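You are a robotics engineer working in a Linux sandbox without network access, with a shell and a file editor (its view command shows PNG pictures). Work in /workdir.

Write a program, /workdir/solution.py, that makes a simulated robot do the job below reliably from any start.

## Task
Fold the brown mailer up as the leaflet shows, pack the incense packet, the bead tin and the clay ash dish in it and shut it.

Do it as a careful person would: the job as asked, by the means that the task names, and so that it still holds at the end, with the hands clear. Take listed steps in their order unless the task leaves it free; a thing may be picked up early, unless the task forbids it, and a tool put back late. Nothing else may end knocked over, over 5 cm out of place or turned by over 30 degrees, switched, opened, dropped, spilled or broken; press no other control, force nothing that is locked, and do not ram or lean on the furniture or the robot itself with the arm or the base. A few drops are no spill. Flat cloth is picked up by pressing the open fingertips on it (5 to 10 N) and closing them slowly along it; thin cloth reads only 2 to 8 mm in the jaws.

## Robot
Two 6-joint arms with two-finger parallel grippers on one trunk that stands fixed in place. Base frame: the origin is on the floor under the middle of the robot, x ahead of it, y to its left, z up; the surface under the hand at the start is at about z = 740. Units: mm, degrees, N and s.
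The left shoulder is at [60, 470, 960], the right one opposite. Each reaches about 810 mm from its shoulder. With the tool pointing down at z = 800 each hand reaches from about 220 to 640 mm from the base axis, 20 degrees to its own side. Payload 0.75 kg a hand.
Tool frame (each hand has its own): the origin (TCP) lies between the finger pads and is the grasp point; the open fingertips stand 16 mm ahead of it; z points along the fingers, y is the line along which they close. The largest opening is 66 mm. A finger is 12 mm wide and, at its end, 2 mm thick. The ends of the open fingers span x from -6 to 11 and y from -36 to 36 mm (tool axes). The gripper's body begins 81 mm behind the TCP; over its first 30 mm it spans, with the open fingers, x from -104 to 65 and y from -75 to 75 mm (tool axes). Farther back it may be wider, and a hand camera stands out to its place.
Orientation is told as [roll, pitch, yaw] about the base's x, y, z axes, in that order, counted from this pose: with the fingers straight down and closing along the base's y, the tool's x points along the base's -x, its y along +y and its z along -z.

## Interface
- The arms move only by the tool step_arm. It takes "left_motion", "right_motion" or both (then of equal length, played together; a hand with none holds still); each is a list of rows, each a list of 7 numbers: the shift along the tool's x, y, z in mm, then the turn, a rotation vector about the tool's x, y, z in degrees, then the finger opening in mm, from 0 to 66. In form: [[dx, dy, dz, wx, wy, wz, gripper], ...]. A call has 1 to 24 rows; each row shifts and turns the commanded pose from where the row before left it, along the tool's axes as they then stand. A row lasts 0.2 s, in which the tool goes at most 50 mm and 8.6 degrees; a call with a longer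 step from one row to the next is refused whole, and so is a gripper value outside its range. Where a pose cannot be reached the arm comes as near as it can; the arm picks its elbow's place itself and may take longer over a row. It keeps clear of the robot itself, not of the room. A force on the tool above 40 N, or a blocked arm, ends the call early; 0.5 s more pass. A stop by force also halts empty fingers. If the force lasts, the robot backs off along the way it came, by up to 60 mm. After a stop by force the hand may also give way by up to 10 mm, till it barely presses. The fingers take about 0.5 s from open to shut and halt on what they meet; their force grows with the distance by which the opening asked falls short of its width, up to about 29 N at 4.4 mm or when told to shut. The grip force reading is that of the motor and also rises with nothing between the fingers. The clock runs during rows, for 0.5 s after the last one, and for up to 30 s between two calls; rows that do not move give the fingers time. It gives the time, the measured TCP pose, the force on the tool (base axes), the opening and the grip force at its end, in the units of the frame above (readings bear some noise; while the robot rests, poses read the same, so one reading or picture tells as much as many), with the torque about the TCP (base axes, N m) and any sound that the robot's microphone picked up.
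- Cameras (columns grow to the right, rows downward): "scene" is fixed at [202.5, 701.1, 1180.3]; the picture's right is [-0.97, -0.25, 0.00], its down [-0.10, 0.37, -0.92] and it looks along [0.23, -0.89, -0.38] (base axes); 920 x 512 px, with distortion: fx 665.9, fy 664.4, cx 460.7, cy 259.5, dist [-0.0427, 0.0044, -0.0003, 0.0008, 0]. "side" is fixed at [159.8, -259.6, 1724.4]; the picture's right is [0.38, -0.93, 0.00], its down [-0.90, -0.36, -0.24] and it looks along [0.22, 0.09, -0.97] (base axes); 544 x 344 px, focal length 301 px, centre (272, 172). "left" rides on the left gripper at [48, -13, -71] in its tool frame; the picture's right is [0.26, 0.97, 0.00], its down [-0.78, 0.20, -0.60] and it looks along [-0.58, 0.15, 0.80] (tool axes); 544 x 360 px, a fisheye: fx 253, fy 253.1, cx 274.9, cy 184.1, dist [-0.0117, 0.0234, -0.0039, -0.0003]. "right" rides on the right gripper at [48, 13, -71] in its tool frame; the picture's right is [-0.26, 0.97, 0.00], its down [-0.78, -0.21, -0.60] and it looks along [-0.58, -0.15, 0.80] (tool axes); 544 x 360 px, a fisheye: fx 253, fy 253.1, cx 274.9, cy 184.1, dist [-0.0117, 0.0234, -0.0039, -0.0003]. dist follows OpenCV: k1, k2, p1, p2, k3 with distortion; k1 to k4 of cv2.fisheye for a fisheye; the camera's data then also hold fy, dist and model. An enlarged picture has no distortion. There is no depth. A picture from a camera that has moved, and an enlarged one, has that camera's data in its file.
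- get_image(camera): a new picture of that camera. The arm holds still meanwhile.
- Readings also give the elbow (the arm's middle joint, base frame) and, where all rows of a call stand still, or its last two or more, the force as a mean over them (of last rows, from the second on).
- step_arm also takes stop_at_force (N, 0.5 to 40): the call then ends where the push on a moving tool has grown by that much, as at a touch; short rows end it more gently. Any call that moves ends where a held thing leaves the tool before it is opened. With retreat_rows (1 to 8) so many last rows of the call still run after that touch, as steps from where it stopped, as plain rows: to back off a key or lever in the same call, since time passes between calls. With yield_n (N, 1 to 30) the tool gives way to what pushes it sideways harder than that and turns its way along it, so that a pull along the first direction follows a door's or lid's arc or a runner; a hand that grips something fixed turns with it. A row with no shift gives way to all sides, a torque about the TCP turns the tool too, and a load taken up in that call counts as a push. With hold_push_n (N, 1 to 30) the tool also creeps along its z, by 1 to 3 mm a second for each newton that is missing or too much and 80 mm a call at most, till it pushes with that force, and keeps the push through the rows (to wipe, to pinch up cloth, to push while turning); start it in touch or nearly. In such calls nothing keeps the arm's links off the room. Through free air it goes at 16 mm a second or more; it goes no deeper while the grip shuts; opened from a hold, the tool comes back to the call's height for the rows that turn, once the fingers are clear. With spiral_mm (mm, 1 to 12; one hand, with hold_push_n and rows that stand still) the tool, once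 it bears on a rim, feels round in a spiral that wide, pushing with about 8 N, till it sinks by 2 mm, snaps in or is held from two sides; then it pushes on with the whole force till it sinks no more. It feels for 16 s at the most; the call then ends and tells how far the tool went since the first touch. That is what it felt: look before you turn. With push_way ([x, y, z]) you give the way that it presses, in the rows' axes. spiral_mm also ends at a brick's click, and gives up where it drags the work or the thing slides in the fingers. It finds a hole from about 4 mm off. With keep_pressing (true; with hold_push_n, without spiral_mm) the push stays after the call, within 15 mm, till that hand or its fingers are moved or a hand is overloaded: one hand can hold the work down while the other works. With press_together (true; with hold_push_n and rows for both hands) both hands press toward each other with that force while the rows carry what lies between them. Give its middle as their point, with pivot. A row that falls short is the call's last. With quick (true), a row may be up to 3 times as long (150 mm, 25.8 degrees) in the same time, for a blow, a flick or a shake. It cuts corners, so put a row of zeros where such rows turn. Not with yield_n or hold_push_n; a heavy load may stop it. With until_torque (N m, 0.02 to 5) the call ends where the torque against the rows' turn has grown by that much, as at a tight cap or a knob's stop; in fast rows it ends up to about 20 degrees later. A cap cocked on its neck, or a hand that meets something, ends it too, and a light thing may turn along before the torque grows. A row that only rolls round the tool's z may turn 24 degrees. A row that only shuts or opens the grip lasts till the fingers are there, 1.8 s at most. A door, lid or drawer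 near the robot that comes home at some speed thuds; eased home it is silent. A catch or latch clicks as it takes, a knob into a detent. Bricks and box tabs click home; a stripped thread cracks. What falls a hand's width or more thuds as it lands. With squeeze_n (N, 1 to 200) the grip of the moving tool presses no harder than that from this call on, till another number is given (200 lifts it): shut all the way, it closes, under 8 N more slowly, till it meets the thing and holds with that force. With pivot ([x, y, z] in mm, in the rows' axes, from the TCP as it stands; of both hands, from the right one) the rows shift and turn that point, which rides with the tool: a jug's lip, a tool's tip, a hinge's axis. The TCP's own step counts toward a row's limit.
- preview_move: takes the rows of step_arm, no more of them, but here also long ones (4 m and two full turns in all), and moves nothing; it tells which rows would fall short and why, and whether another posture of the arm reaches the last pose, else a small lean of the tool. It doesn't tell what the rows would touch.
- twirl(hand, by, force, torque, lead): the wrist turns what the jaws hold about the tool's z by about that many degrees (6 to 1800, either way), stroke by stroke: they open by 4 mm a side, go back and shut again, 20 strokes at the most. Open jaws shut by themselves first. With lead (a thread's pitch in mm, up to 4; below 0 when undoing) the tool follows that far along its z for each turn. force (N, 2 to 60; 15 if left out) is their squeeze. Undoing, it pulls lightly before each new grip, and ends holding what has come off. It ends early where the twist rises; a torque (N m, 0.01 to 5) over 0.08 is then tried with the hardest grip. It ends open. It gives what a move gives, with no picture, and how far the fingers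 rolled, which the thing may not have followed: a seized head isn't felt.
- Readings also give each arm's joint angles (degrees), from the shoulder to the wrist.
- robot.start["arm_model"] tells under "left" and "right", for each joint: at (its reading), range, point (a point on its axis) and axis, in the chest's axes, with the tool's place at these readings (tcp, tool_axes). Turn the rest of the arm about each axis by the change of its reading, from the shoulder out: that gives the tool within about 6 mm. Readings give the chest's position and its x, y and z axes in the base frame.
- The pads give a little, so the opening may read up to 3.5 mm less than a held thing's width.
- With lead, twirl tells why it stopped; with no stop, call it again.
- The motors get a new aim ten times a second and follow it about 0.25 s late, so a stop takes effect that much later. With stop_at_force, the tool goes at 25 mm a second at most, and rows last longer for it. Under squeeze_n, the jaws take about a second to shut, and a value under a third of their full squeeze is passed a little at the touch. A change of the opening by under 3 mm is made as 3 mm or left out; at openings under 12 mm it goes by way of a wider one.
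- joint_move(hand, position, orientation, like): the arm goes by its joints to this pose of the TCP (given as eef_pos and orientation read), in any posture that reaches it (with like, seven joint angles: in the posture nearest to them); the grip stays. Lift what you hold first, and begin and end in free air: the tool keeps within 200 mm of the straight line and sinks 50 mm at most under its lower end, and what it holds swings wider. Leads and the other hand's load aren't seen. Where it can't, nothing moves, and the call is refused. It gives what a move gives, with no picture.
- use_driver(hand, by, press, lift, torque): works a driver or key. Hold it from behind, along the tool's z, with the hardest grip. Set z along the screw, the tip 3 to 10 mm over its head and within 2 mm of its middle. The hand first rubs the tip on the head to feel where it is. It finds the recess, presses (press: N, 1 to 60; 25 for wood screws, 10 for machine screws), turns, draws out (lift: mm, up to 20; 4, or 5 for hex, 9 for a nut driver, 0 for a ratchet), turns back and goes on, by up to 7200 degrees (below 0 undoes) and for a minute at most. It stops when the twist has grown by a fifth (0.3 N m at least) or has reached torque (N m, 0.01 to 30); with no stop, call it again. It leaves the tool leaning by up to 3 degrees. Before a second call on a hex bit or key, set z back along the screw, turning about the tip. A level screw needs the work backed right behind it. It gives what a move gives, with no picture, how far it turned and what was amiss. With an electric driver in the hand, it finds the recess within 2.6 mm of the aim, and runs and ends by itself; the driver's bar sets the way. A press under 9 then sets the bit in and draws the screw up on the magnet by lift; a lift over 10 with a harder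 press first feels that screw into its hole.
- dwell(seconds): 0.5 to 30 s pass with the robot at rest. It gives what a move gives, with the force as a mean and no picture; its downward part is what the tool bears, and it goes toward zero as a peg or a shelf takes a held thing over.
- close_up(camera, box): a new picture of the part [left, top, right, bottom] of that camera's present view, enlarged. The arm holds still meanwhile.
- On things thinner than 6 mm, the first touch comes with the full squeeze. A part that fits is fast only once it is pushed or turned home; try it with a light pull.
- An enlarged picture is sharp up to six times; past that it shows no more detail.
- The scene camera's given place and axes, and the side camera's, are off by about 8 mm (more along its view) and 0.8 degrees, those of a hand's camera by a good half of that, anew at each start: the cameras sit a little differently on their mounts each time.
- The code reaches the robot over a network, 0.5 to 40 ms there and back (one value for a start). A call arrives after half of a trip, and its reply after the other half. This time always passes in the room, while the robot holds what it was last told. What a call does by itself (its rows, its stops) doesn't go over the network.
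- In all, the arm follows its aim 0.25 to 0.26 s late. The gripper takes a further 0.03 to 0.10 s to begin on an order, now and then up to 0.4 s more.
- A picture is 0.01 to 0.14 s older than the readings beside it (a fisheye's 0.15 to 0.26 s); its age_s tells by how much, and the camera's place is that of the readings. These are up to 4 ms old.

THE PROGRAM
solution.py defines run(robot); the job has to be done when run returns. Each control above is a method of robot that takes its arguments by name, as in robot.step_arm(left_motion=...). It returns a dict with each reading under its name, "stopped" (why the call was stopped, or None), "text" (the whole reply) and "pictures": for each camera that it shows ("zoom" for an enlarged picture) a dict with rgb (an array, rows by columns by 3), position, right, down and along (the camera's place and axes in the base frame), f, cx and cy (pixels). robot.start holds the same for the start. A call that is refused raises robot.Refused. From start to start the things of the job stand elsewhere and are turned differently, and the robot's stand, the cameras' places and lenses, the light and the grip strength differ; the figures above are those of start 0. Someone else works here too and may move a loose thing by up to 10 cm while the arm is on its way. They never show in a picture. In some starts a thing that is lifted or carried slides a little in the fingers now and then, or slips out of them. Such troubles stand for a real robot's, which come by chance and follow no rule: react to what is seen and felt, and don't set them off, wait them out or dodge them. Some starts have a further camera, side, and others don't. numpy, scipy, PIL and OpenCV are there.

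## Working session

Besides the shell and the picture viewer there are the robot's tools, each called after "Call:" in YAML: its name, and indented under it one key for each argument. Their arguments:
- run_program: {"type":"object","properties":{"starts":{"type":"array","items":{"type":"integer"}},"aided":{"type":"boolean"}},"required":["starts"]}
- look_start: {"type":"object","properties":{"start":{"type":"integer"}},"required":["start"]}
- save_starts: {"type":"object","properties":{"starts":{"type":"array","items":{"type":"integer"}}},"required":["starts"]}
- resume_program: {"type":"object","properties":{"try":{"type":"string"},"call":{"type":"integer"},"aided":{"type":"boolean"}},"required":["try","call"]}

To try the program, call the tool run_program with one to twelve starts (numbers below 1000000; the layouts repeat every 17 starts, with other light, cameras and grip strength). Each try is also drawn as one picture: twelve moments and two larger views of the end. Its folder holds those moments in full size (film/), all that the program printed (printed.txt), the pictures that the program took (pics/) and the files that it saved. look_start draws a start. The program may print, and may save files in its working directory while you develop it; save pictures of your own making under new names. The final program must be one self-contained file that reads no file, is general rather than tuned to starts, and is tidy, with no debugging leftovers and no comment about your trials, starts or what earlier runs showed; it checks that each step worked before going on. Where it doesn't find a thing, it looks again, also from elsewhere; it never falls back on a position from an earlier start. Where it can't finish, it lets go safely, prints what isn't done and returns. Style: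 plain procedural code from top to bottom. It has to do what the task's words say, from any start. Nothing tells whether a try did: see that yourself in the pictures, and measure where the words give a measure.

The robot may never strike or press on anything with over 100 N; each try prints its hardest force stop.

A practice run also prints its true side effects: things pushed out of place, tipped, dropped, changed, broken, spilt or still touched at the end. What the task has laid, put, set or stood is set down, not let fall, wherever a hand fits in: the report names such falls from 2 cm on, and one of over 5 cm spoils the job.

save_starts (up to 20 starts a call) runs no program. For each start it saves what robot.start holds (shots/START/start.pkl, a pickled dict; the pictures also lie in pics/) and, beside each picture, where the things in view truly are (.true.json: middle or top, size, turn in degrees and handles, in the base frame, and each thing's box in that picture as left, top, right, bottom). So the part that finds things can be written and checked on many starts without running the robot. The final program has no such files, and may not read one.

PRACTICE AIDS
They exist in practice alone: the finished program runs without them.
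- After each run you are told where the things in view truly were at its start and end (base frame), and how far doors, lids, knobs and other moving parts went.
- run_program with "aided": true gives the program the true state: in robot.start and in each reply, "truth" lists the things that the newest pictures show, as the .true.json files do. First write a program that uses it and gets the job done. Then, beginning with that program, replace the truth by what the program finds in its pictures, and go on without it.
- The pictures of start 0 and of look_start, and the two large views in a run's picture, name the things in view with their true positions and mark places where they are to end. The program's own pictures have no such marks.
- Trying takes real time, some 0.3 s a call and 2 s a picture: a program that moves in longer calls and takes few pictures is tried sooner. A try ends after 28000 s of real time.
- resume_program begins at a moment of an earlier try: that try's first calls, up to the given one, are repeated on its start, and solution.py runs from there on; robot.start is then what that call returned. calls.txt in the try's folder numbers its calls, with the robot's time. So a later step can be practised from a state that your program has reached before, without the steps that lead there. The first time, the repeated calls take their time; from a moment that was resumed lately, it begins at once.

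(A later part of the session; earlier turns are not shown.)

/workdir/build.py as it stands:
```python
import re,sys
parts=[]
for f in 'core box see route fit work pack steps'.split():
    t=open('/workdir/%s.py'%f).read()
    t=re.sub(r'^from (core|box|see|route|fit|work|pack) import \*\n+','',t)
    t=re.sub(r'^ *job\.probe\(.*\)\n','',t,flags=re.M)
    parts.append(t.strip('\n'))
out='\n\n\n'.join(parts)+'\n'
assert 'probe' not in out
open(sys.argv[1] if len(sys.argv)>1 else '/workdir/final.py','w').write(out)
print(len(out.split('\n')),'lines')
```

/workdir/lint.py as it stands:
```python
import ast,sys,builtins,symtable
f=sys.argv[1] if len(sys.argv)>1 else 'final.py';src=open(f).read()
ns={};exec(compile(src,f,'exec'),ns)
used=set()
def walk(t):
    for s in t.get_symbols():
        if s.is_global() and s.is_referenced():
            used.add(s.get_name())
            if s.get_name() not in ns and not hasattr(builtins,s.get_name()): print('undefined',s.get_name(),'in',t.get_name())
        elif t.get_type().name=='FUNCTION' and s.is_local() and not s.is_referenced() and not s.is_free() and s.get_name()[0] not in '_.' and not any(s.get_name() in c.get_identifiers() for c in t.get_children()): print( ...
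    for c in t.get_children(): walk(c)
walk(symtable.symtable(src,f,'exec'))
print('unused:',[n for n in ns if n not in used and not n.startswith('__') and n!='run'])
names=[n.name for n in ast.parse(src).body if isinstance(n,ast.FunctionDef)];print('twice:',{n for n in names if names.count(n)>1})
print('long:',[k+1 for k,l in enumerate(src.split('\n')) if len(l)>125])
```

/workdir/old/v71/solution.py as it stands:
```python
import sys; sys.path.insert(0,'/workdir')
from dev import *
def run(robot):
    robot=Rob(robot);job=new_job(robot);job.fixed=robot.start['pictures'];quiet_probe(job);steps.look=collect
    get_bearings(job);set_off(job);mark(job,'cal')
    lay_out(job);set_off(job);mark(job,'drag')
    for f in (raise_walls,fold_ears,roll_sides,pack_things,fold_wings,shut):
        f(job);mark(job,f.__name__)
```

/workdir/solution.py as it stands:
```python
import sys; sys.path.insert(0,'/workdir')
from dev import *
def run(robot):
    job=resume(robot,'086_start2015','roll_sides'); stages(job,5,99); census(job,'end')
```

```bash
cd /workdir; python3 build.py solution.py; python3 lint.py | grep -v local; cat core.py
```

```text
2165 lines
unused: []
twice: set()
long: []
"""Fold a flat mailer box, pack three things in it and shut it, with two arms and their hand cameras.

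The arms are first calibrated against the flat blank. Every fold is then a path of the fingertips in the mailer's own
frame (x to the robot's right, y toward the lid, z up), and is checked by fitting a model of the mailer to pictures.
"""
import re
from collections import defaultdict
from types import SimpleNamespace

import cv2
import numpy as np
from scipy.ndimage import gaussian_filter1d
from scipy.optimize import least_squares
from scipy.spatial import cKDTree
from scipy.spatial.transform import Rotation

TABLE = 740.0
CARD = 2.9
TIP = np.array([2.8, 0, 16.0])
SIDE = {"left": -1, "right": 1}
OTHER = {"left": "right", "right": "left"}
X, Y, Z = np.eye(3)
UPRIGHT = np.diag([-1.0, 1, -1])


class Failed(Exception):
    """A step of the job could not be done."""


class Slipped(Failed):
    """The thing that was being carried has left the fingers."""


# ---------------------------------------------------------------- geometry

def sin(degrees):
    return np.sin(np.radians(degrees))


def cos(degrees):
    return np.cos(np.radians(degrees))


def unit(v):
    return np.asarray(v, float) / np.linalg.norm(v)


def turn(axis, degrees=1.0):
    """Rotation matrix for a turn about an axis, or for a rotation vector in degrees."""
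    return cv2.Rodrigues(np.asarray(axis, float) * np.radians(degrees))[0]


def turn_vector(R):
    return Rotation.from_matrix(R).as_rotvec(degrees=True)


def axes(along, closing):
    """Tool axes with the fingers pointing one way and closing, as nearly as can be, another."""
    z = unit(along)
    y = unit(closing - z * np.dot(closing, z))
    return np.c_[np.cross(y, z), y, z]


# ---------------------------------------------------------------- the arms

def forward(hand, q):
    """TCP, tool axes and the places of the joints for six joint angles."""
    s = SIDE[hand]
    R, p = turn(s * Z, q[0]), np.array([60, -470.0 * s, 960])
    places = [p]
    for axis, angle, link in ((Y, q[1], [59.55, 0, 300]), (Y, q[2], [0, 0, 300]), (s * Z, q[3], [0, 0, 0]),
                              (Y, q[4], [0, 0, 0]), (s * Z, q[5], [0, 0, 199.75])):
        R = R @ turn(axis, angle)
        p = p + R @ link
        places.append(p)
    return p, R, places


def inverse(hand, p, R):
    """Joint angles for a pose of the TCP; None where it lies out of reach."""
    s = SIDE[hand]
    wrist = p - 199.75 * R[:, 2] - [60, -470.0 * s, 960]
    upper, crook = np.hypot(59.55, 300), np.degrees(np.arctan2(59.55, 300))
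    c = (wrist @ wrist - upper ** 2 - 300 ** 2) / (600 * upper)
    if abs(c) >= 1:
        return None
    bend = np.degrees(np.arccos(c))
    waist = np.degrees(np.arctan2(wrist[1], wrist[0]))
    shoulder = np.degrees(np.arctan2(np.hypot(*wrist[:2]), wrist[2])
                          - np.arctan2(300 * sin(bend), upper + 300 * cos(bend))) - crook
    W = (turn(Z, waist) @ turn(Y, shoulder + bend + crook)).T @ R
    roll, pitch, spin = np.degrees([np.arctan2(W[1, 2], W[0, 2]), np.arccos(np.clip(W[2, 2], -1, 1)),
                                    np.arctan2(W[2, 1], -W[2, 0])])
    return np.array([s * waist, shoulder, bend + crook, s * roll, pitch, s * spin])


def discomfort(q):
    """By how many degrees an arm's joints lie outside the ranges in which it works well."""
    if q is None:
        return 1000
    return np.abs(q - np.clip(q, [-170, -100, 40, -130, 20, -166], [170, 64, 172, 130, 120, 166])).sum()


def weight_torques(hand, q):
    """Torques in N m that the arm's own weight puts on the shoulder and on the elbow."""
    _, R, places = forward(hand, q)
    shoulder, elbow, wrist = places[:3]
    out = turn(SIDE[hand] * Z, q[0])[:, 0] * 9.81 / 1000
    outer = 0.4 * (0.6 * elbow + 0.4 * wrist) + 0.25 * (0.15 * elbow + 0.85 * wrist) + 0.75 * (wrist + 95 * R[:, 2])
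    return np.array([(outer - 1.4 * shoulder + 0.544 * (elbow - shoulder)) @ out, (outer - 1.4 * elbow) @ out])


def reading_error(hand, q, fit):
    """How far the joints truly stand from their readings: a fixed part and the sag under weight."""
    error = fit[:6].copy()
    error[1:3] += fit[6:8] * weight_torques(hand, q)
    return error


def read_pose(reply, hand):
    R = Rotation.from_euler("xyz", reply[hand + "_orientation"], degrees=True).as_matrix() @ UPRIGHT
    return np.array(reply[hand + "_eef_pos"], float), R


def read_joints(job, hand):
    q = inverse(hand, *read_pose(job.reply, hand))
    return np.delete(job.reply[hand + "_joint angles"], 2) if q is None else q


def true_joints(job, hand):
    q = read_joints(job, hand)
    return q + reading_error(hand, q, job.arm[hand].fit)


def tip_pose(job, hand):
    """Where the point midway between the fingertips truly is, with the tool's axes."""
    p, R, _ = forward(hand, true_joints(job, hand))
    return p + R @ TIP, R


def tip_joints(hand, tip, R):
    return inverse(hand, tip - R @ TIP, R)


def new_job(robot):
    job = SimpleNamespace(robot=robot, reply=robot.start, arm={}, holds={}, views=[], lies=[], lie=None, origin=None,
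                          frame=None, angles=defaultdict(float), firm={"base"}, things={}, table_views=[],
                          carrying=False, handled=set(), packed={}, clicks=0)
    for hand in SIDE:
        fit = np.zeros(14)
        fit[7] = -0.1
        job.arm[hand] = SimpleNamespace(fit=fit, sent=read_pose(robot.start, hand), grip=66.0, way=np.zeros(6),
                                        bias=np.zeros(6), drift=np.zeros(6), push=NO_PUSH, astray=0.0)
        job.arm[hand].aim = true_joints(job, hand)
        job.arm[hand].anchor = job.arm[hand].aim.copy()
    return job


SHORTFALL = r"(left|right) hand out of reach.*?row (\d+).*?short by ([\d.]+) mm and ([\d.]+)"
JOINT_RANGE = [-173, -103, 4, -173, -103, -173], [173, 69, 177, 173, 124, 173]
NO_PUSH = np.zeros(3)
SOFTNESS = np.array([0.74, 0.2, 0.26, 1.1, 0.6, 4.0])
FRICTION = np.array([0.28, 0.65, 0.42, 0.12, 0.1, 0.28])


def lead(hand, q, way):
    """By how much the joints' commands must lead them against friction and weight."""
    ahead = FRICTION * way
    ahead[1:3] += np.array([-0.2, 0.2]) - np.array([0.12, 0.0]) * (weight_torques(hand, q) - 6)
    return ahead


def push_lead(hand, q, push):
    """By how much the soft joints' commands must lead them for the fingertips to push with a force."""
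    if not np.any(push):
        return np.zeros(6)
    tips = np.array([p + R @ TIP for p, R, _ in (forward(hand, q + 0.01 * e) for e in np.eye(7, 6))])
    return SOFTNESS * ((tips[:6] - tips[6]) @ push) / np.radians(10)


def command_rows(arm, hand, path):
    """Rows of step_arm that take the true joints along a path of (joints, opening, push)."""
    rows, arm.trail = [], []
    for q, grip, push in path:
        moves = np.abs(q - arm.anchor) > 0.04
        arm.way = np.where(moves, np.sign(q - arm.anchor), arm.way)
        arm.anchor = np.where(moves, q, arm.anchor)
        arm.drift = arm.drift * np.exp(-np.abs(q - arm.aim).max() / 15)
        p, R, _ = forward(hand, np.clip(q - reading_error(hand, q, arm.fit) + lead(hand, q, arm.way)
                                        + push_lead(hand, q, push) + arm.bias + arm.drift, *JOINT_RANGE))
        p0, R0 = arm.sent
        shift, swing = R0.T @ (p - p0), turn_vector(R0.T @ R)
        share = min(1, 49.5 / (np.linalg.norm(shift) + 1e-9), 8.5 / (np.linalg.norm(swing) + 1e-9))
        rows.append([*map(float, shift * share), *map(float, swing * share), float(grip)])
        arm.sent = (p0 + R0 @ shift * share, R0 @ turn(swing * share))
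        arm.trail.append(arm.sent)
        arm.aim, arm.grip, arm.push = q, grip, push
    return rows


def learn_lead(job, hand):
    """With the hand at rest in free air, take up what is left between its aim and its place."""
    arm, q = job.arm[hand], true_joints(job, hand)
    miss = np.clip(arm.aim - q, -1.5, 1.5)
    arm.bias += 0.15 * (miss + arm.drift)
    arm.drift = 0.85 * (miss + arm.drift)
    arm.aim, arm.anchor = q, q.copy()


def play(job, paths, **options):
    """Run joint paths of one or both hands together.

    A call ends early at a row that falls short, and where card springs out from between the fingers; the latter
    also slackens both arms. Such a call is taken up again.
    """
    while any(paths.values()):
        count = min(24, max(map(len, paths.values())))
        paths = {hand: path + (path[-1:] or [held_row(job, hand)]) * (count - len(path))
                 for hand, path in paths.items()}
        motions = {hand + "_motion": command_rows(job.arm[hand], hand, path[:count]) for hand, path in paths.items()}
        job.reply = job.robot.step_arm(**motions, **options)
        job.clicks += job.reply["text"].count("click")
        options.pop("squeeze_n", None)
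        stopped = job.reply["stopped"]
        if stopped:
            for hand, arm in job.arm.items():
                arm.sent, arm.astray = read_pose(job.reply, hand), 0.0
            if job.carrying or "left the tool" not in stopped:
                take_stock(job)
                raise (Slipped if "left the tool" in stopped else Failed)("a move was stopped: " + stopped)
            row = re.search(r"row (\d+)", stopped)
            done = int(row[1]) if row else count
            paths = {hand: paths[hand][done - 1:] + paths[hand][-1:] if hand in paths else [] for hand in SIDE}
            continue
        for hand, row, mm, degrees in re.findall(SHORTFALL, job.reply["text"]):
            count = int(row)
            job.arm[hand].astray += float(mm) + float(degrees) + 0.1
        for hand in paths:
            job.arm[hand].sent = job.arm[hand].trail[count - 1]
        for hand in paths:
            if job.arm[hand].astray > 16:
                job.arm[hand].sent, job.arm[hand].astray = read_pose(job.reply, hand), 1.0
                take_stock(job)
                raise Failed("the %s hand fell short of its place" % hand)
        paths = {hand: path[count:] for hand, path in paths.items()}


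def take_stock(job):
    """Let each hand's aim be the place where it has come to a halt."""
    for hand, arm in job.arm.items():
        arm.aim, arm.anchor, arm.push = true_joints(job, hand), true_joints(job, hand), NO_PUSH


def settle(job, hand):
    """End a way through free air. After a row that fell short the commanded pose is uncertain, so set it afresh."""
    arm = job.arm[hand]
    if arm.astray:
        angles = Rotation.from_matrix(arm.sent[1] @ UPRIGHT).as_euler("xyz", degrees=True)
        try:
            job.reply = job.robot.joint_move(hand=hand, position=arm.sent[0].tolist(), orientation=angles.tolist(),
                                             like=list(map(float, job.reply[hand + "_joint angles"])))
            arm.astray = 0.0
        except job.robot.Refused:
            return
    learn_lead(job, hand)


def held_row(job, hand):
    arm = job.arm[hand]
    return arm.aim, arm.grip, arm.push


def aim_pose(job, hand):
    p, R, _ = forward(hand, job.arm[hand].aim)
    return p + R @ TIP, R


def line_path(job, hand, stations, step=25.0):
    """Joint path that takes the fingertips straight through stations of (tip, axes, opening[, push])."""
    (p0, R0), push0, path = aim_pose(job, hand), job.arm[hand].push, []
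    for p, R, grip, *push in stations:
        swing, push = turn_vector(R0.T @ R), push[0] if push else NO_PUSH
        count = int(max(np.linalg.norm(p - p0) / step, np.linalg.norm(swing) / min(6.0, step / 2.5),
                        np.linalg.norm(push - push0) / 5)) + 1
        for share in np.arange(1, count + 1) / count:
            q = tip_joints(hand, p0 + (p - p0) * share, R0 @ turn(swing * share))
            if q is None:
                raise Failed("the %s hand does not reach" % hand)
            q[5] += 360 * round(((path[-1][0] if path else job.arm[hand].aim)[5] - q[5]) / 360)
            path.append((q, grip, push0 + (push - push0) * share))
        p0, R0, push0 = p, R, push
    return path


def joint_path(hand, q0, q1, grip):
    """Joint path for a long way through free air."""
    for count in range(1, 90):
        way = np.linspace(q0, q1, count + 1)
        poses = [forward(hand, q) for q in way]
        if np.abs(q1 - q0).max() < 11 * count and all(
                np.linalg.norm(a[0] - b[0]) < 42 and np.linalg.norm(turn_vector(a[1].T @ b[1])) < 7.5
                for a, b in zip(poses, poses[1:])):
            break
    return [(q, grip, NO_PUSH) for q in way[1:]]


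def arrive(job, hand, path):
    """End a path through free air exactly: stop a little short in every joint, then creep up by the readings."""
    arm, (goal, grip, _) = job.arm[hand], path[-1]
    came = ([arm.aim] + [row[0] for row in path])[-2]
    way = np.where(np.abs(goal - came) > 0.5, np.sign(goal - came), np.sign(goal - arm.aim))
    short = goal - 0.5 * way
    play(job, {hand: path[:-1] + [(short - 0.3 * way, grip, NO_PUSH), (short, grip, NO_PUSH)]})
    for share in (0.75, 1, 1):
        learn_lead(job, hand)
        rest = np.maximum((goal - arm.aim) * way, 0)
        if rest.max() < 0.1:
            break
        play(job, {hand: [(arm.aim + share * rest * way, grip, NO_PUSH)]})
    learn_lead(job, hand)


# ---------------------------------------------------------------- pictures

def project(camera, points):
    """Pixels of points of the base frame."""
    d = np.asarray(points, float) - camera["position"]
    x, y, z = d @ camera["right"], d @ camera["down"], d @ camera["along"]
    k = camera.get("dist")
    if camera.get("model") == "fisheye":
        r = np.hypot(x, y) + 1e-9
        t = np.arctan2(r, z)
        t2 = np.minimum(t * t, 3)
        scale = t * (1 + t2 * (k[0] + t2 * (k[1] + t2 * (k[2] + t2 * k[3])))) / r
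        u, v = x * scale, y * scale
    else:
        u, v = x / np.maximum(z, 1), y / np.maximum(z, 1)
        if k is not None:
            r2 = np.minimum(u * u + v * v, 2)
            scale = 1 + r2 * (k[0] + r2 * (k[1] + r2 * k[4]))
            u, v = (u * scale + 2 * k[2] * u * v + k[3] * (r2 + 2 * u * u),
                    v * scale + k[2] * (r2 + 2 * v * v) + 2 * k[3] * u * v)
    return np.stack([camera["f"] * u + camera["cx"], camera.get("fy", camera["f"]) * v + camera["cy"]], -1)


def camera_axes(camera):
    return np.c_[camera["right"], camera["down"], camera["along"]]


def placed(camera, position, R):
    return {**camera, "position": position, "right": R[:, 0], "down": R[:, 1], "along": R[:, 2]}


def nudged(camera, change):
    """The camera shifted by three numbers in mm and turned by three in degrees."""
    return placed(camera, camera["position"] + change[:3], turn(change[3:]) @ camera_axes(camera))


def sample(image, pixels):
    """Values of a one-channel image between its pixels; zero outside it."""
    flat = pixels.reshape(-1, 2).astype(np.float32)
    grid = np.pad(flat, ((0, -len(flat) % 1024), (0, 0))).reshape(-1, 1024, 2)
    return cv2.remap(image, grid[..., 0], grid[..., 1], cv2.INTER_LINEAR).ravel()[:len(flat)].reshape(pixels.shape[:-1])


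def camera_pose(view, fit):
    """Where a hand's camera truly was, given the fit of that arm's joints and of the camera's mount."""
    p, R, _ = forward(view.hand, view.q + reading_error(view.hand, view.q, fit))
    return p + R @ (view.mount + fit[8:11]), R @ turn(fit[11:]) @ view.mount_axes


def hand_view(job, hand):
    """A new picture of a hand's camera, placed where the camera truly is."""
    picture = job.robot.get_image(camera=hand)["pictures"][hand]
    p, R = read_pose(job.reply, hand)
    view = SimpleNamespace(hand=hand, q=read_joints(job, hand), mount=R.T @ (picture["position"] - p),
                           mount_axes=R.T @ camera_axes(picture))
    view.camera = placed(picture, *camera_pose(view, job.arm[hand].fit))
    return view


# ---------------------------------------------------------------- the flat blank in pictures

OUTLINE = [[(0, -106), (5, -107), (9, -110.5), (11, -116.9), (90.5, -116.9), (90.5, -115.3), (114.6, -113.1),
            (139.5, -99.4), (139.5, -60), (135.3, -56.2)],
           [(139, -55.3), (157, -55.3), (157, -51.3), (223.4, -48.4), (223.4, -40)],
           [(223.4, -17), (223.4, 17)],
           [(223.4, 40), (223.4, 48.4), (157, 51.3), (157, 55.3), (139, 55.3)],
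           [(135.3, 56.2), (139.5, 60), (139.5, 99.4), (114.6, 113.1), (98, 114.6)],
           [(101.6, 125.4), (109.4, 130.7), (120.3, 142.6), (128.2, 152.3), (135.9, 163.2), (135.9, 195.3),
            (82.8, 214.1), (82.8, 221)],
           [(77.5, 223), (77.5, 256), (75.5, 265), (71, 272), (64, 276.4), (55.5, 277.8), (0, 277.8)]]
CREASES = [[(0, -54), (88, -54)], [(0, 54), (88, 54)], [(0, 117), (80, 117)], [(0, 220.5), (76, 220.5)],
           [(93.2, -14), (93.2, 14)], [(93.2, 42), (93.2, 50)], [(93.2, -50), (93.2, -42)], [(160, -48), (160, 48)],
           [(86.6, 19), (86.6, 37)], [(86.6, -37), (86.6, -19)], [(90, -112), (90, -60)], [(90, 60), (90, 112)],
           [(82, 124), (82, 210)]]


def blank_marks():
    """Points along the flat blank's rim and creases, with their outward normals and a flag for creases."""
    marks = []
    for crease, lines in enumerate((OUTLINE, CREASES)):
        for line in lines:
            for a, b in zip(np.array(line, float), line[1:]):
                count, (dx, dy) = int(round(np.linalg.norm(b - a) / 4)), unit(b - a)
                for k in range(count):
                    x, y = a + (b - a) * (k + 0.5) / count
                    marks += [[s * x, y, CARD, s * dy, -dx, 0, crease] for s in (1, -1)]
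    marks = np.array(marks)
    return marks[:, :3], marks[:, 3:6], marks[:, 6] > 0


def tones(camera):
    """A tone that is higher on wood than on card, the log brightness, and where either can be trusted."""
    log = np.log(cv2.GaussianBlur(camera["rgb"].astype(np.float32), (0, 0), 0.7) + 3)
    hue, light = 3.1 * log[..., 1] - log[..., 2] - 1.5 * log[..., 0], log[..., 1]
    good = ((log[..., 0] - log[..., 2] > 0.3) & (light > np.percentile(light, 80) - 1)).astype(np.uint8)
    good = cv2.morphologyEx(good, cv2.MORPH_CLOSE, np.ones((5, 5), np.uint8))
    return hue, light, cv2.erode(good, np.ones((5, 5), np.uint8), borderValue=0).astype(np.float32)


def match_blank(camera, origin, frame, doubt=1.0):
    """Move a camera till the flat blank's model fits its picture.

    Gives the moved camera, the information matrix of its pose and the share of the marks that were found.
    """
    hue, light, good = tones(camera)
    points, normals, crease = blank_marks()
    width = np.where(np.abs(points[:, 0]) == 160, 4.5, 2.4)
    points, normals = points @ frame.T + origin, normals @ frame.T
    points[~crease & (np.sum(normals * (camera["position"] - points), 1) > 0), 2] -= CARD

    def marks_seen(change):
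        moved = nudged(camera, change)
        at = project(moved, points)
        along = project(moved, points + np.cross(normals, Z)) - at
        along /= np.linalg.norm(along, axis=1)[:, None]
        across = np.c_[-along[:, 1], along[:, 0]]
        scale = np.sum(across * (project(moved, points + normals) - at), 1)
        return at, along, across * np.sign(scale)[:, None], np.abs(scale)

    smooth = cv2.GaussianBlur(hue * good, (0, 0), 3) / (cv2.GaussianBlur(good, (0, 0), 3) + 1e-3)
    slopes = [np.clip(cv2.Sobel(smooth, -1, *way) / 8, -0.01, 0.01) * good for way in ((1, 0), (0, 1))]
    across = marks_seen(np.zeros(6))[2][~crease]
    random, spread = np.random.default_rng(0), np.array([8, 8, 6, 3, 3, 3]) * doubt
    tried = random.normal(size=(400, 6)) * spread
    for shrink in (0.4, 0.25, 0.15, 0.1, 0.05):
        at = np.array([project(nudged(camera, change), points[~crease]) for change in tried])
        score = np.sum(sample(slopes[0], at) * across[:, 0] + sample(slopes[1], at) * across[:, 1], 1)
        best = tried[np.argsort(-score)[:12]]
        tried = np.r_[best, np.repeat(best, 14, 0) + random.normal(size=(168, 6)) * spread * shrink]
    change, offsets, index = best[0], np.arange(-30, 30.1, 0.5), np.arange(len(points))
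    prior = np.diag(1 / np.array([15, 15, 15, 6, 6, 6.0]) ** 2)
    for reach in (8, 6, 5, 4, 3, 2.5, 2.5):
        at, along, across, scale = marks_seen(change)
        grid = (at[:, None, None] + offsets[None, :, None, None] * across[:, None, None]
                + np.arange(-3, 4, 1.5)[None, None, :, None] * along[:, None, None])
        clear = cv2.erode((sample(good, grid).min(2) > 0.9).astype(np.uint8), np.ones((1, 13), np.uint8)) > 0
        answer = gaussian_filter1d(sample(hue, grid).mean(2), 3.5, order=1) / 0.005
        profile, sigmas = sample(light, grid).mean(2), np.round(np.clip(width * scale * 2, 2, 14))
        for sigma in np.unique(sigmas[crease]):
            these = crease & (sigmas == sigma)
            answer[these] = gaussian_filter1d(profile[these], sigma, order=2) * sigma ** 2 / 0.018
        distance, weight = nearest_peaks(np.where(clear & (np.abs(offsets) <= reach + 1), answer, 0), offsets, reach)
        slope = np.stack([np.sum((project(nudged(camera, change + e * 0.01), points) - at) * across, 1) * 100
                          for e in np.eye(6)], 1)
        step, information, trust = robust_step(slope, distance, weight, max(1.5, reach / 2.5), prior, change)
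        change = change + step
    return nudged(camera, change), information, trust.sum() / max(60, clear[index, 60].sum())


def nearest_peaks(answer, offsets, reach):
    """For each row of answers, the offset of a strong peak near the middle and a weight for it."""
    peaks = np.where((answer >= np.roll(answer, 1, 1)) & (answer >= np.roll(answer, -1, 1)), answer, 0)
    k = np.clip(np.argmax(np.minimum(peaks, 2) * np.exp(-0.5 * (offsets / reach) ** 2), 1), 1, len(offsets) - 2)
    a, b, c = (answer[np.arange(len(answer)), k + d] for d in (-1, 0, 1))
    fine = np.clip((c - a) / np.maximum(2 * (2 * b - a - c), 1e-6), -1, 1) * (offsets[1] - offsets[0])
    return offsets[k] + fine, np.clip((b - 0.3) / 0.5, 0, 1) * (a > 0) * (c > 0)


def robust_step(slope, distance, weight, scale, prior, so_far):
    """A Gauss-Newton step that gives little weight to what does not fit."""
    step = np.zeros(slope.shape[1])
    for _ in range(6):
        trust = weight / (1 + ((distance - slope @ step) / scale) ** 2) ** 2
        information = slope.T @ (slope * trust[:, None]) + prior
        step = np.linalg.solve(information, slope.T @ (trust * distance) - prior @ so_far)
    return step, information, trust


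# ---------------------------------------------------------------- calibration on the flat blank

FIT_DOUBT = np.array([1.5, 1.5, 1.5, 2.5, 1.5, 2.5, 0.05, 0.08, 4, 4, 4, 0.5, 0.5, 0.5])


def note_blank(job, view, lie, doubt):
    """Note where a hand's camera stands against the flat blank, if its picture shows it near a given lie."""
    origin, frame = lie_frame(lie)
    camera, information, view.share = match_blank(view.camera, origin, frame, doubt)
    if view.share < 0.45:
        return False
    view.position, view.axes = frame.T @ (camera["position"] - origin), frame.T @ camera_axes(camera)
    spread = 4 * np.linalg.inv(information) + np.diag([0.4, 0.4, 0.4, 0.12, 0.12, 0.12]) ** 2
    view.whiten, view.lie = np.linalg.inv(np.linalg.cholesky(spread)), len(job.lies) - 1
    job.views.append(view)
    return True


def lie_frame(lie):
    return np.array([lie[0], lie[1], TABLE]), turn(Z, lie[2])


def set_lie(job, lie):
    job.lie = np.array(lie, float)
    job.origin, job.frame = lie_frame(lie)


def calibrate(job):
    """Fit both arms' joint errors, their cameras' mounts and each lie of the blank to all views of it."""
    usual = np.zeros(14)
    usual[7] = -0.1

    def misses(x):
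        fits, lies = {"left": x[:14], "right": x[14:28]}, x[28:].reshape(-1, 3)
        out = [(fit - usual) / FIT_DOUBT for fit in fits.values()] + [(lies - job.lies).ravel() / 30]
        for view in job.views:
            (p, R), (origin, frame) = camera_pose(view, fits[view.hand]), lie_frame(lies[view.lie])
            miss = view.whiten @ np.r_[p - origin - frame @ view.position, turn_vector(R @ (frame @ view.axes).T)]
            out.append(miss / (1 + miss @ miss / 25) ** 0.35)
        return np.concatenate(out)

    x = least_squares(misses, np.r_[job.arm["left"].fit, job.arm["right"].fit, np.ravel(job.lies)],
                      ftol=1e-4, max_nfev=15).x
    for hand, fit in (("left", x[:14]), ("right", x[14:28])):
        arm = job.arm[hand]
        change = reading_error(hand, arm.aim, fit) - reading_error(hand, arm.aim, arm.fit)
        arm.fit, arm.aim, arm.anchor = fit, arm.aim + change, arm.anchor + change
    job.lies = list(x[28:].reshape(-1, 3))
    set_lie(job, job.lies[-1])
    return misses(x)
```

```bash
cd /workdir; cat box.py see.py route.py fit.py
```

```text
from core import *

# ---------------------------------------------------------------- the mailer

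def mirrored(half):
    return half + [(-x, y) for x, y in half[::-1] if x]


def mailer_panels():
    """Each panel's parent, a point on its crease, the way it lies from there, and its outline on the flat blank."""
    panels = {"base": (None, (0, 0), (0, 0), mirrored([(93.2, -54), (93.2, 54)])),
              "front": ("base", (0, -54), (0, -1), mirrored([(0, -106), (8, -109), (11, -117), (90, -117), (90, -54)])),
              "back": ("base", (0, 54), (0, 1), mirrored([(90, 54), (90, 117)])),
              "lid": ("back", (0, 117), (0, 1), mirrored([(82, 117), (82, 222)])),
              "flap": ("lid", (0, 222), (0, 1), mirrored([(77.5, 222), (77.5, 256), (75.5, 265), (71, 272),
                                                          (64, 276.4), (55.5, 277.8)]))}
    ear = [(90, 56.2), (135.3, 56.2), (139.5, 60), (139.5, 99.4), (114.6, 113.1), (90, 115.3)]
    for hand, s in SIDE.items():
        for name, parent, x, outline in (
                ("front ear", "front", 90, [(x, -y) for x, y in ear[::-1]]), ("back ear", "back", 90, ear),
                ("outer", "base", 93.2, [(93.2, -55.3), (156.2, -55.3), (156.2, 55.3), (93.2, 55.3)]),
                ("top", hand + " outer", 156.2, [(156.2, -51.3), (163.2, -51.3), (163.2, 51.3), (156.2, 51.3)]),
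                ("inner", hand + " top", 163.2, [(163.2, -51.3), (223.4, -48.4), (223.4, 48.4), (163.2, 51.3)]),
                ("wing", "lid", 82, [(82, 120), (101.6, 125.4), (109.4, 130.7), (135.9, 163.2), (135.9, 195.3),
                                     (82, 214.3)])):
            panels[hand + " " + name] = (parent, (s * x, 0), (s, 0), [(s * x, y) for x, y in outline[::s]])
    return panels


PANELS = mailer_panels()


def panel_poses(angles):
    """For each panel the turn and shift that take its mid-plane from the flat blank into the mailer's frame.

    The base's own angle tells how far the whole mailer has tipped back, about the foot of its back wall.
    """
    tipped = turn(-X, angles.get("base", 0))
    poses = {"base": (tipped, CARD / 2 * Z + 54 * (Y - tipped @ Y))}
    for name, (parent, point, out, _) in PANELS.items():
        if parent:
            (R, p), point, fold = poses[parent], np.r_[point, 0.0], turn([out[1], -out[0], 0], angles.get(name, 0))
            poses[name] = (R @ fold, p + R @ (point - fold @ point))
    return poses
from box import *

# ---------------------------------------------------------------- the table from above

CELL = 3.0
MAP = np.stack(np.meshgrid(np.arange(90, 820, CELL), np.arange(-780, 780, CELL), [TABLE], indexing="ij"), -1)[:, :, 0]


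def from_above(camera, image, points):
    """A one-channel picture's values at points of the base frame; zero where they lie out of view."""
    ahead = (points - camera["position"]) @ camera["along"] > 0
    return sample(image.astype(np.float32), project(camera, points)) * ahead


def search_blank(camera, near=None):
    """How well the flat blank fits a picture at best, and its lie there; on the whole table, or near a place."""
    hue, _, good = tones(camera)
    hue, good = from_above(camera, hue, MAP), (from_above(camera, good, MAP) > 0.99).astype(np.float32)
    smooth = cv2.GaussianBlur(hue * good, (0, 0), 2) / (cv2.GaussianBlur(good, (0, 0), 2) + 1e-3)
    slopes = [np.clip(cv2.Sobel(smooth, -1, *way) / 8, -0.012, 0.012) / 0.012 * good for way in ((0, 1), (1, 0))]
    points, normals, crease = blank_marks()
    allowed, found = True if near is None else np.linalg.norm(MAP - near, axis=2) < 170, []
    for yaw in np.arange(-180, 1, 3):
        cells = np.round(points[~crease] @ turn(Z, yaw).T / CELL).astype(int) + 100
        score = 0
        for slope, across in zip(slopes, (normals[~crease] @ turn(Z, yaw).T).T):
            stencil = np.zeros((201, 201), np.float32)
            np.add.at(stencil, (cells[:, 0], cells[:, 1]), across / len(cells))
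            score = score + allowed * cv2.filter2D(slope, -1, stencil, borderType=cv2.BORDER_CONSTANT)
        found.append((score.max(), *MAP.reshape(-1, 3)[score.argmax(), :2], yaw))
    score, *lie = max(found)
    return score, lie


# ---------------------------------------------------------------- the things to pack

SIZES = {"incense packet": (70, 44), "bead tin": (50, 50), "clay ash dish": (49, 49)}
THING_HEIGHT = 17.5


def ramp(value, low, high):
    return np.clip((value - low) / (high - low), 0, 1)


def colours(camera):
    """How much each pixel is white, purple, teal, or brown like wood and card, judged against the table's colour."""
    red, green, blue = np.log(cv2.GaussianBlur(camera["rgb"].astype(np.float32), (0, 0), 0.8) + 6).transpose(2, 0, 1)
    table = (red - blue > 0.3) & (red > np.percentile(red, 60))
    light = red - np.median(red[table])
    bluer, greener = (tone - np.median(tone[table]) for tone in (blue - red, green - red))
    neutral = ramp(greener, 0.6, 0.45) * ramp(greener, -0.05, 0.05)
    return {"white": ramp(bluer, 0.15, 0.3) * ramp(light, -0.75, -0.5) * neutral,
            "purple": ramp(bluer - 1.5 * greener, 0.4, 0.6) * ramp(bluer, 0.45, 0.6) * ramp(greener, 0.45, 0.3),
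            "teal": ramp(greener, 0.5, 0.75) * ramp(np.abs(blue - green + 0.1), 0.45, 0.3),
            "brown": ramp(bluer, 0.3, 0.15) * ramp(np.abs(greener), 0.3, 0.2)}


def beyond_rim(name, yaw, x, y):
    """How far outside a thing's rim some points lie, given from its middle."""
    (length, width), u, v = SIZES[name], x * cos(yaw) + y * sin(yaw), y * cos(yaw) - x * sin(yaw)
    return np.hypot(u, v) - width / 2 if length == width else np.maximum(np.abs(u) - length / 2, np.abs(v) - width / 2)


def stencil(name, yaw, cell, inner, outer):
    """Weights that average a map over the band that lies so many mm outside a thing's rim."""
    steps = cell * np.arange(-int(58 / cell), int(58 / cell) + 1)
    rim = beyond_rim(name, yaw, steps[:, None], steps)
    band = ramp(rim, inner - cell / 2, inner + cell / 2) * ramp(rim, outer + cell / 2, outer - cell / 2)
    return (band / band.sum()).astype(np.float32)


def match_thing(camera, tints, name, points, yaws):
    """The best place for a thing among a grid of points at its foot, its yaw, and a score from 0 to 1."""
    cell = points[1, 0, 0] - points[0, 0, 0]
    top = {tint: from_above(camera, image, points + THING_HEIGHT * Z) for tint, image in tints.items()}
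    if name == "bead tin":
        terms = [(top["white"], -40, 0, 1), (top["white"], 0, 12, -1.3), (top["purple"], -20, 2, -3),
                 (top["teal"], -20, 8, -2)]
    elif name == "clay ash dish":
        foot = np.minimum(top["teal"], from_above(camera, tints["teal"], points + 6 * Z))
        terms = [(foot, -40, 0, 1), (foot, 0, 12, -1.3)]
    else:
        body = cv2.morphologyEx(np.maximum(tints["purple"], tints["white"]), cv2.MORPH_CLOSE, np.ones((5, 5), np.uint8))
        foot = np.minimum(from_above(camera, body, points + THING_HEIGHT * Z), from_above(camera, body, points))
        terms = [(foot, -40, 0, 0.6), (top["purple"], -5, 0, 0.45), (foot, 0, 10, -0.9)]
    found = []
    for yaw in yaws if name == "incense packet" else [0]:
        score = sum(weight * cv2.filter2D(image, -1, stencil(name, yaw, cell, inner, outer),
                                          borderType=cv2.BORDER_CONSTANT)
                    for image, inner, outer, weight in terms)
        found.append((score.max(), score.argmax(), yaw))
    score, index, yaw = max(found)
    return points.reshape(-1, 3)[index], yaw, score


def patch(centre, reach, cell):
    steps = np.arange(-reach, reach + cell / 2, cell)
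    return centre + steps[:, None, None] * X + steps[None, :, None] * Y


def spot_thing(camera, name, points):
    """A thing as a picture shows it among a coarse grid of points."""
    tints = colours(camera)
    place, yaw, _ = match_thing(camera, tints, name, points, np.arange(0, 180, 15))
    place, yaw, score = match_thing(camera, tints, name, patch(place, 66, 1.0), yaw + np.arange(-12, 13, 1.5))
    return SimpleNamespace(name=name, place=place, yaw=yaw, score=score, width=SIZES[name][1])
from see import *

# ---------------------------------------------------------------- ways through free air

def hand_parts(hand, grip):
    """Points all over each part of a hand, in the tool's axes from its fingertips."""
    def block(near, far):
        slices = np.linspace(near, far, int((far[0] - near[0]) / 16) + 2)
        return np.array([(x, y, -depth) for depth, x0, x1, y0, y1 in slices
                         for x in np.linspace(x0, x1, int((x1 - x0) / 20) + 2)
                         for y in np.linspace(y0, y1, int((y1 - y0) / 20) + 2)])

    jaw, side = (62, -28, 28, 0, 31), 13 * SIDE[hand]
    finger = np.r_[block((0, -6, 6, 0, 2), jaw), block(jaw, (91, *jaw[1:]))] + grip / 2 * Y
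    return [finger, finger * [1, -1, 1]] + [block((near, *span), (far, *span)) for near, far, span in (
        (91, 116, (-22, 18, -75, 75)), (116, 250, (-38, 38, -38, 38)), (86, 115, (20, 63, side - 25, side + 25)),
        (106, 151, (-117, -20, -25, 25)))]


def hand_points(hand, joints, grip):
    """The hand's points in the base frame, for each of some sets of joint angles."""
    points = np.concatenate(hand_parts(hand, grip)) + TIP
    return np.array([points @ R.T + p for p, R, _ in (forward(hand, q) for q in joints)])


def inside(points, outline):
    """Which points lie within a polygon."""
    a, b = np.array(outline, float), np.roll(outline, -1, 0)
    x, y = points[:, :1], points[:, 1:2]
    crossed = ((a[:, 1] > y) != (b[:, 1] > y)) & (x < a[:, 0] + (y - a[:, 1]) * (b - a)[:, 0] / ((b - a)[:, 1] + 1e-9))
    return crossed.sum(1) % 2 == 1


def mailer_points(job):
    """Points all over the panels of the mailer as it stands, in the base frame."""
    grid = patch(np.zeros(3), 280, 8.0).reshape(-1, 3)
    points = [grid[inside(grid, PANELS[name][3])] @ R.T + p for name, (R, p) in panel_poses(job.angles).items()]
    return np.concatenate(points) @ job.frame.T + job.origin


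def route(job, hand, tip, R, grip):
    """A joint path to a pose that keeps clear of the mailer, the table and the other hand, by a detour if need be."""
    start, goal, other = job.arm[hand].aim, tip_joints(hand, tip, R), job.arm[OTHER[hand]]
    if goal is None:
        raise Failed("the %s hand does not reach" % hand)
    things = cKDTree(np.r_[mailer_points(job), hand_points(OTHER[hand], [other.aim], other.grip)[0]])

    def room(joints):
        points = hand_points(hand, joints, max(grip, job.arm[hand].grip)).reshape(-1, 3)
        return min(things.query(points, distance_upper_bound=60)[0].min(), points[:, 2].min() - TABLE,
                   points[:, 0].min() - 140)

    wanted, tried = min(24, 0.8 * room([start]), 0.8 * room([goal])), []
    ends = [aim_pose(job, hand), (tip, R)]
    for out, up in ((0, 0), (0, 40), (50, 0), (40, 70), (100, 0), (0, 110), (90, 110), (40, 170)):
        by = [tip_joints(hand, p - out * SIDE[hand] * Y + up * Z, axes_there) for p, axes_there in ends]
        for stops in ([by[0]], [by[1]], by) if out or up else [[]]:
            if all(q is not None for q in stops):
                joints = [start, *stops, goal]
                path = [row for a, b in zip(joints, joints[1:]) for row in joint_path(hand, a, b, grip)]
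                tried.append((room([row[0] for row in path]), path))
                if tried[-1][0] >= wanted:
                    return path
    return max(tried, key=lambda entry: entry[0])[1]


def travel(job, hand, tip, R, grip=None, rest=0):
    """Swing a hand through free air to a pose."""
    path = route(job, hand, tip, R, job.arm[hand].grip if grip is None else grip)
    play(job, {hand: path + path[-1:] * rest})
    settle(job, hand)


def leaning(hand, tilt, toward, spin):
    """Tool axes tilted inward (toward 0) or forward (toward 90), and spun inward about the upright."""
    s = SIDE[hand]
    return axes([sin(tilt) * sin(toward), s * sin(tilt) * cos(toward), -cos(tilt)], turn(Z, s * spin) @ Y)


def looking_at(hand, target, R, distance):
    """A fingertip place in reach from which the hand's camera looks at the target, or beside it."""
    s = SIDE[hand]
    tip = target + R @ (TIP - np.array([48, 13 * s, -71]) - distance * np.array([-0.58, -0.15 * s, 0.8]))
    tip[2] = max(tip[2], TABLE + 75)
    tip[0] = max(tip[0], 290)
    for _ in range(30):
        if not discomfort(tip_joints(hand, tip, R)):
            return tip
        tip = tip + 15 * unit([330, -300 * s, TABLE + 130] - tip)
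    return None


def park(job, *hands):
    """Take hands to their resting places, unless they are there."""
    places = {hand: np.array([300, -300.0 * SIDE[hand], 980]) for hand in hands}
    paths = {hand: route(job, hand, place, leaning(hand, 0, 0, 0), 66) for hand, place in places.items()
             if np.linalg.norm(aim_pose(job, hand)[0] - place) > 20}
    play(job, paths)
    for hand in paths:
        settle(job, hand)


def view_from(job, hand, eye, target):
    """Bring a hand's camera to a place and picture a target there, above the fingers."""
    s, sight = SIDE[hand], unit(target - eye)
    own = axes([-0.4, -0.1 * s, 0.91], [-0.26 * s, 0.97, 0])
    R = axes(sight, np.cross(Z, sight)) @ own.T
    travel(job, hand, eye + R @ (TIP - [48, 13 * s, -71]), R, 66, rest=2)
    return hand_view(job, hand)


# ---------------------------------------------------------------- calibration on the flat blank

CALIBRATION_VIEWS = [(10, 60, 20, 330), (35, 0, 40, 260), (40, -40, 90, 230), (10, 0, 100, 230), (25, 60, 60, 220),
                     (15, 180, 10, 230), (30, -20, -30, 220), (15, -70, -70, 230)]


def view_blank(job, hand, number):
    """Take one of the calibration views of the flat blank; None where it lies out of reach."""
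    tilt, toward, spin, distance = CALIBRATION_VIEWS[number]
    R = leaning(hand, tilt, toward, spin)
    tip = looking_at(hand, job.origin + job.frame @ [0, 50, 0] - 30 * SIDE[hand] * Y, R, distance)
    if tip is None:
        return None
    travel(job, hand, tip, R, 66, rest=2)
    return hand_view(job, hand)


def survey(job, hand, numbers):
    """Look at the flat blank from several sides with one hand, and follow it if it has been moved."""
    count = 0
    for number in numbers:
        view = view_blank(job, hand, number)
        if view is None:
            continue
        if not (count and note_blank(job, view, job.lie, 1.0 if count < 3 else 0.5)):
            score, lie = search_blank(view.camera, job.origin)
            if score < 0.25 or not note_blank(job, view, lie, 1.0):
                continue
            if np.linalg.norm(np.subtract(lie, job.lie)) > 35:
                job.lies.append(lie)
                count = 0
            view.lie = len(job.lies) - 1
        count += 1
        if count in (1, 3):
            calibrate(job)
    park(job, hand)
    return count
from route import *

# ---------------------------------------------------------------- the half-folded mailer in pictures

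HINGES = list(PANELS)
FLAT = patch(np.zeros(3), 290, 1.0).reshape(-1, 3)
OWNER = sum((k + 1) * inside(FLAT, panel[3]) for k, panel in enumerate(PANELS.values())).reshape(581, 581)


def edge_marks():
    """Points along the edges of both faces of each panel: its number, the place, the way along, a crease flag."""
    marks = []
    for number, (name, (parent, point, out, outline)) in enumerate(PANELS.items()):
        children = [k + 1 for k, panel in enumerate(PANELS.values()) if panel[0] == name]
        for a, b in zip(np.array(outline, float), np.roll(outline, -1, 0)):
            count, (dx, dy) = int(round(np.linalg.norm(b - a) / 6)), unit(b - a)
            for share in (np.arange(count) + 0.5) / max(count, 1):
                x, y = a + (b - a) * share
                if parent and abs(np.subtract((x, y), point) @ out) < 0.1:
                    marks += [[number, x + out[0] * off, y + out[1] * off, side * CARD / 2, dx, dy, 0, 1]
                              for side, off in ((1, CARD / 2), (-1, -CARD / 4))]
                elif OWNER[round(x + 2 * dy) + 290, round(y - 2 * dx) + 290] not in children:
                    marks += [[number, x, y, side * CARD / 2, dx, dy, 0, 0] for side in (1, -1)]
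    marks += [[0, s * x, t * y, CARD / 2, 0, 1, 0, 0] for s in (1, -1) for t in (1, -1) for x in (85, 88.2)
              for y in (22, 28, 34)]
    marks = np.array(marks)
    return marks[:, 0].astype(int), marks[:, 1:4], marks[:, 4:7], marks[:, 7] > 0


MARK_PANEL, MARK_PLACE, MARK_WAY, MARK_CREASE = edge_marks()


def posed(state):
    """The panels' axes and places, and the marks with their ways, for a state: the lie, then the hinges' angles."""
    origin, frame = lie_frame(state[:3])
    poses = panel_poses(dict(zip(HINGES, state[3:]))).values()
    R, p = np.array([frame @ R for R, _ in poses]), np.array([origin + frame @ p for _, p in poses])
    return (R, p, np.einsum("nij,nj->ni", R[MARK_PANEL], MARK_PLACE) + p[MARK_PANEL],
            np.einsum("nij,nj->ni", R[MARK_PANEL], MARK_WAY))


def hidden(points, eye, R, p):
    """Which points lie behind a panel, as seen from an eye."""
    near, far = (points - p[:, None]) @ R, (eye - p[:, None]) @ R
    panel, mark = np.nonzero(near[..., 2] * far[..., 2] < 0)
    near, far = near[panel, mark], far[panel, 0]
    hit = near[:, :2] + (far - near)[:, :2] * (near[:, 2] / (near[:, 2] - far[:, 2]))[:, None]
    cell = np.clip(np.rint(hit).astype(int) + 290, 0, 580)
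    return np.bincount(mark[OWNER[cell[:, 0], cell[:, 1]] == panel + 1], minlength=len(points)) > 0


def unobstructed(camera, hands):
    """Where a picture shows neither a hand nor a forearm, given each hand's joints and opening."""
    free = np.ones(camera["rgb"].shape[:2], np.uint8)
    if camera.get("model") == "fisheye":
        rows, columns = np.indices(free.shape)
        free[np.hypot(columns - camera["cx"], rows - camera["cy"]) > 268] = 0
    for hand, (q, grip) in hands.items():
        p, R, (_, elbow, wrist, *_) = forward(hand, q)
        parts = [(part + TIP) @ R.T + p for part in hand_parts(hand, grip)]
        parts.append((np.linspace(elbow, wrist, 8)[:, None] + 40 * np.r_[np.eye(3), -np.eye(3)]).reshape(-1, 3))
        for part in parts:
            part = part[(part - camera["position"]) @ camera["along"] > 15]
            if len(part) > 2:
                pixels = np.clip(project(camera, part), -3000, 3000).astype(np.int32)
                cv2.fillConvexPoly(free, cv2.convexHull(pixels), 0)
    return cv2.erode(free, np.ones((13, 13), np.uint8), borderValue=0).astype(np.float32)


def edge_maps(camera):
    """How strong an edge runs through each pixel, for eight ways of its normal, stacked one under the other."""
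    red, green, blue = np.log(camera["rgb"].astype(np.float32) + 8).transpose(2, 0, 1)
    channels = ((green, 1.1, 0.022), (2.5 * green - blue - 1.5 * red, 1.7, 0.011))
    v, u = np.mgrid[-9:10, -9:10]
    maps = []
    for angle in np.arange(8) * 22.5:
        across, along, square = u * cos(angle) + v * sin(angle), v * cos(angle) - u * sin(angle), 0
        for image, width, scale in channels:
            kernel = across * np.exp(-0.5 * ((across / width) ** 2 + (along / 3.5) ** 2))
            square = square + cv2.filter2D(image, -1, kernel / np.sum(kernel * across) / scale) ** 2
        maps.append(np.sqrt(square))
    return np.array(maps)


def new_sight(camera, hands):
    """A picture made ready for matching."""
    maps = edge_maps(camera)
    strong = np.clip((maps - 0.6 * np.roll(maps, 4, 0)) / [0.6 + cv2.GaussianBlur(m, (0, 0), 7) for m in maps], 0, 1.5)
    wide = [cv2.GaussianBlur(cv2.dilate(m, np.ones((5, 5), np.uint8)), (0, 0), 1.5) for m in strong]
    return SimpleNamespace(camera=camera, free=unobstructed(camera, hands), change=np.zeros(6),
                           strong=np.vstack(strong), wide=np.vstack(wide))


def marks_in(sight, state, pose):
    """The marks that a picture can show: their numbers, pixels, normals, and the top row of their edge maps."""
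    (R, p, points, ways), camera = pose, nudged(sight.camera, sight.change)
    at = project(camera, points)
    index = np.flatnonzero((sample(sight.free, at) > 0.99) & (~MARK_CREASE | (state[3 + MARK_PANEL] > 35)))
    index = index[~hidden(points[index], camera["position"], R, p)]
    along = project(camera, points[index] + ways[index]) - at[index]
    length = np.linalg.norm(along, axis=1)
    across = np.c_[-along[:, 1], along[:, 0]] / length[:, None]
    layer = np.rint(np.degrees(np.arctan2(across[:, 1], across[:, 0])) / 22.5) % 8
    return index, at[index], across, np.c_[0 * layer, layer * len(sight.free)], np.minimum(length, 1)


def agreement(sights, state):
    """For each mark that a picture can show, by how much more than by chance an edge runs through it."""
    pose, values = posed(state), []
    for sight in sights:
        _, at, _, layer, weight = marks_in(sight, state, pose)
        values.append(weight * (sample(sight.wide, at + layer) - 1))
    return np.concatenate(values)


def search_lie(sights, state, reach):
    """The state with the lie that fits the pictures best, within some reach of its own."""
    steps = 4.0 * np.arange(-(reach // 4), reach // 4 + 1)
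    shifts, yaws = patch(np.zeros(3), steps[-1], 4.0).reshape(-1, 3), steps[np.abs(steps) <= reach / 3 + 4] / 2
    pose, score = posed(state), -0.005 * (np.linalg.norm(shifts, axis=1) + 2 * np.abs(yaws)[:, None])
    for sight in sights:
        index, _, _, layer, weight = (values[::3] for values in marks_in(sight, state, pose))
        middle, camera = np.array([*state[:2], 0]), nudged(sight.camera, sight.change)
        for row, yaw in zip(score, yaws):
            at = project(camera, (pose[2][index] - middle) @ turn(Z, yaw).T + middle + shifts[:, None])
            row += (sample(sight.free, at) * (sample(sight.wide, at + layer) - 1)) @ weight
    row, column = np.unravel_index(score.argmax(), score.shape)
    return state + np.r_[shifts[column, :2], yaws[row], np.zeros(len(HINGES))]


def search_hinge(sights, state, name):
    """The state with the angle of one hinge that fits the pictures best."""
    k, most = 3 + HINGES.index(name), 40 if name.endswith(("inner", "top")) else 125
    tried = [np.where(np.arange(len(state)) == k, angle, state) for angle in np.r_[state[k], np.arange(-21, most, 3.0)]]
    return max(tried, key=lambda other: agreement(sights, other).sum() - 0.03 * abs(other[k] - state[k]))


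def refine(sights, state, doubt, reaches):
    """Move a state, and the cameras a little, till the marks lie on edges."""
    count, first, offsets = len(state), state, np.arange(-8, 8.1, 0.5)
    prior = np.diag(1 / np.r_[doubt, [1, 1, 1, 0.35, 0.35, 0.35] * len(sights)] ** 2)
    for reach in reaches:
        pose, rows = posed(state), []
        motion = np.stack([posed(state + 0.01 * e)[2] - pose[2] for e in np.eye(count)], -1) * 100
        for k, sight in enumerate(sights):
            index, at, across, layer, weight = marks_in(sight, state, pose)
            camera, points = nudged(sight.camera, sight.change), pose[2][index]
            grid = (at + layer)[:, None] + offsets[:, None] * across[:, None]
            answer = sample(sight.strong, grid) * (np.abs(offsets) <= reach + 1)
            distance, strength = nearest_peaks(answer, offsets, reach)
            gain = np.stack([np.sum((project(camera, points + 0.1 * e) - at) * across, 1) * 10 for e in np.eye(3)], 1)
            slope = np.zeros((len(index), len(prior)))
            slope[:, :count] = np.einsum("ni,nij->nj", gain, motion[index])
            slope[:, count + 6 * k:][:, :6] = np.c_[-gain, np.radians(np.cross(gain, points - camera["position"]))]
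            rows.append((slope, distance, 0.15 * weight * strength))
        so_far = np.concatenate([state - first] + [sight.change for sight in sights])
        step = robust_step(*map(np.concatenate, zip(*rows)), max(1.5, reach / 2), prior, so_far)[0]
        state = state + step[:count]
        for sight, change in zip(sights, step[count:].reshape(-1, 6)):
            sight.change = sight.change + change
    return state


def match_mailer(sights, state, firm, unsure, reach):
    """The share of the marks that lie on edges in some pictures at best, and the mailer's state then."""
    doubt = np.r_[5, 5, 2, [0.3 if name in firm else 5 for name in HINGES]]
    for sight in sights:
        sight.change = np.zeros(6)
    state = search_lie(sights, state, reach)
    for reaches in ((6, 5, 4), (4, 3, 2.5, 2)):
        for name in unsure:
            state = search_hinge(sights, state, name)
        state = refine(sights, search_lie(sights, state, 12), doubt, reaches)
    values = agreement(sights, state)
    return np.sum(values > 0) / max(len(values), 150), state


LOOKOUTS = [((90, -130, 280), (0, 10, 40)), ((210, -55, 240), (0, 0, 40)), ((170, -90, 340), (0, 10, 40))]


def look(job, hand, *unsure):
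    """Measure with a free hand's camera how the mailer lies and is folded; gives the first of the pictures."""
    sights, mirror = [], np.array([SIDE[hand], 1, 1])
    states = [np.r_[job.lie, [job.angles[name] for name in HINGES]]]
    if not job.holds and 8 < job.angles["back"] < 60:
        states = [np.r_[job.lie, tipped, states[0][4:]] for tipped in (0, job.angles["back"])]
    loose = [name for name in HINGES if name not in job.firm]
    for eye, target in LOOKOUTS:
        view = view_from(job, hand, job.origin + job.frame @ (mirror * eye), job.origin + job.frame @ (mirror * target))
        sights.append(new_sight(view.camera, {h: (true_joints(job, h), job.reply[h + "_opening"]) for h in SIDE}))
        if len(sights) == 1:
            continue
        share, found = 0, states[0]
        for hinges, reach, wanted in ((unsure, 24, 1), (unsure, 120, 0.72), (loose, 120, 0.66)):
            for state in states if share < wanted else []:
                score, fitted = match_mailer(sights, state, job.firm, hinges, reach)
                if score > share + 0.03:
                    share, found = score, fitted
        job.probe(("look", hand, unsure, found, share, sights))
        moved = np.linalg.norm(found[:3] - job.lie) > 15
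        if share > (0.7 if len(sights) < len(LOOKOUTS) else 0.62) + 0.07 * moved:
            set_lie(job, found[:3])
            job.angles.update((name, angle) for name, angle in zip(HINGES, found[3:]) if name in loose + ["base"])
            return sights[0].camera
    raise Failed("could not make out the mailer")
```

```bash
cd /workdir; cp solution.py cand_088.py; md5sum solution.py; grep -n "import\|open(" solution.py | head -20
```

```text
6400d8edcdfd43f693e18219bef16cae  solution.py
6:import re
7:from collections import defaultdict
8:from types import SimpleNamespace
10:import cv2
11:import numpy as np
12:from scipy.ndimage import gaussian_filter1d
13:from scipy.optimize import least_squares
14:from scipy.spatial import cKDTree
15:from scipy.spatial.transform import Rotation
```

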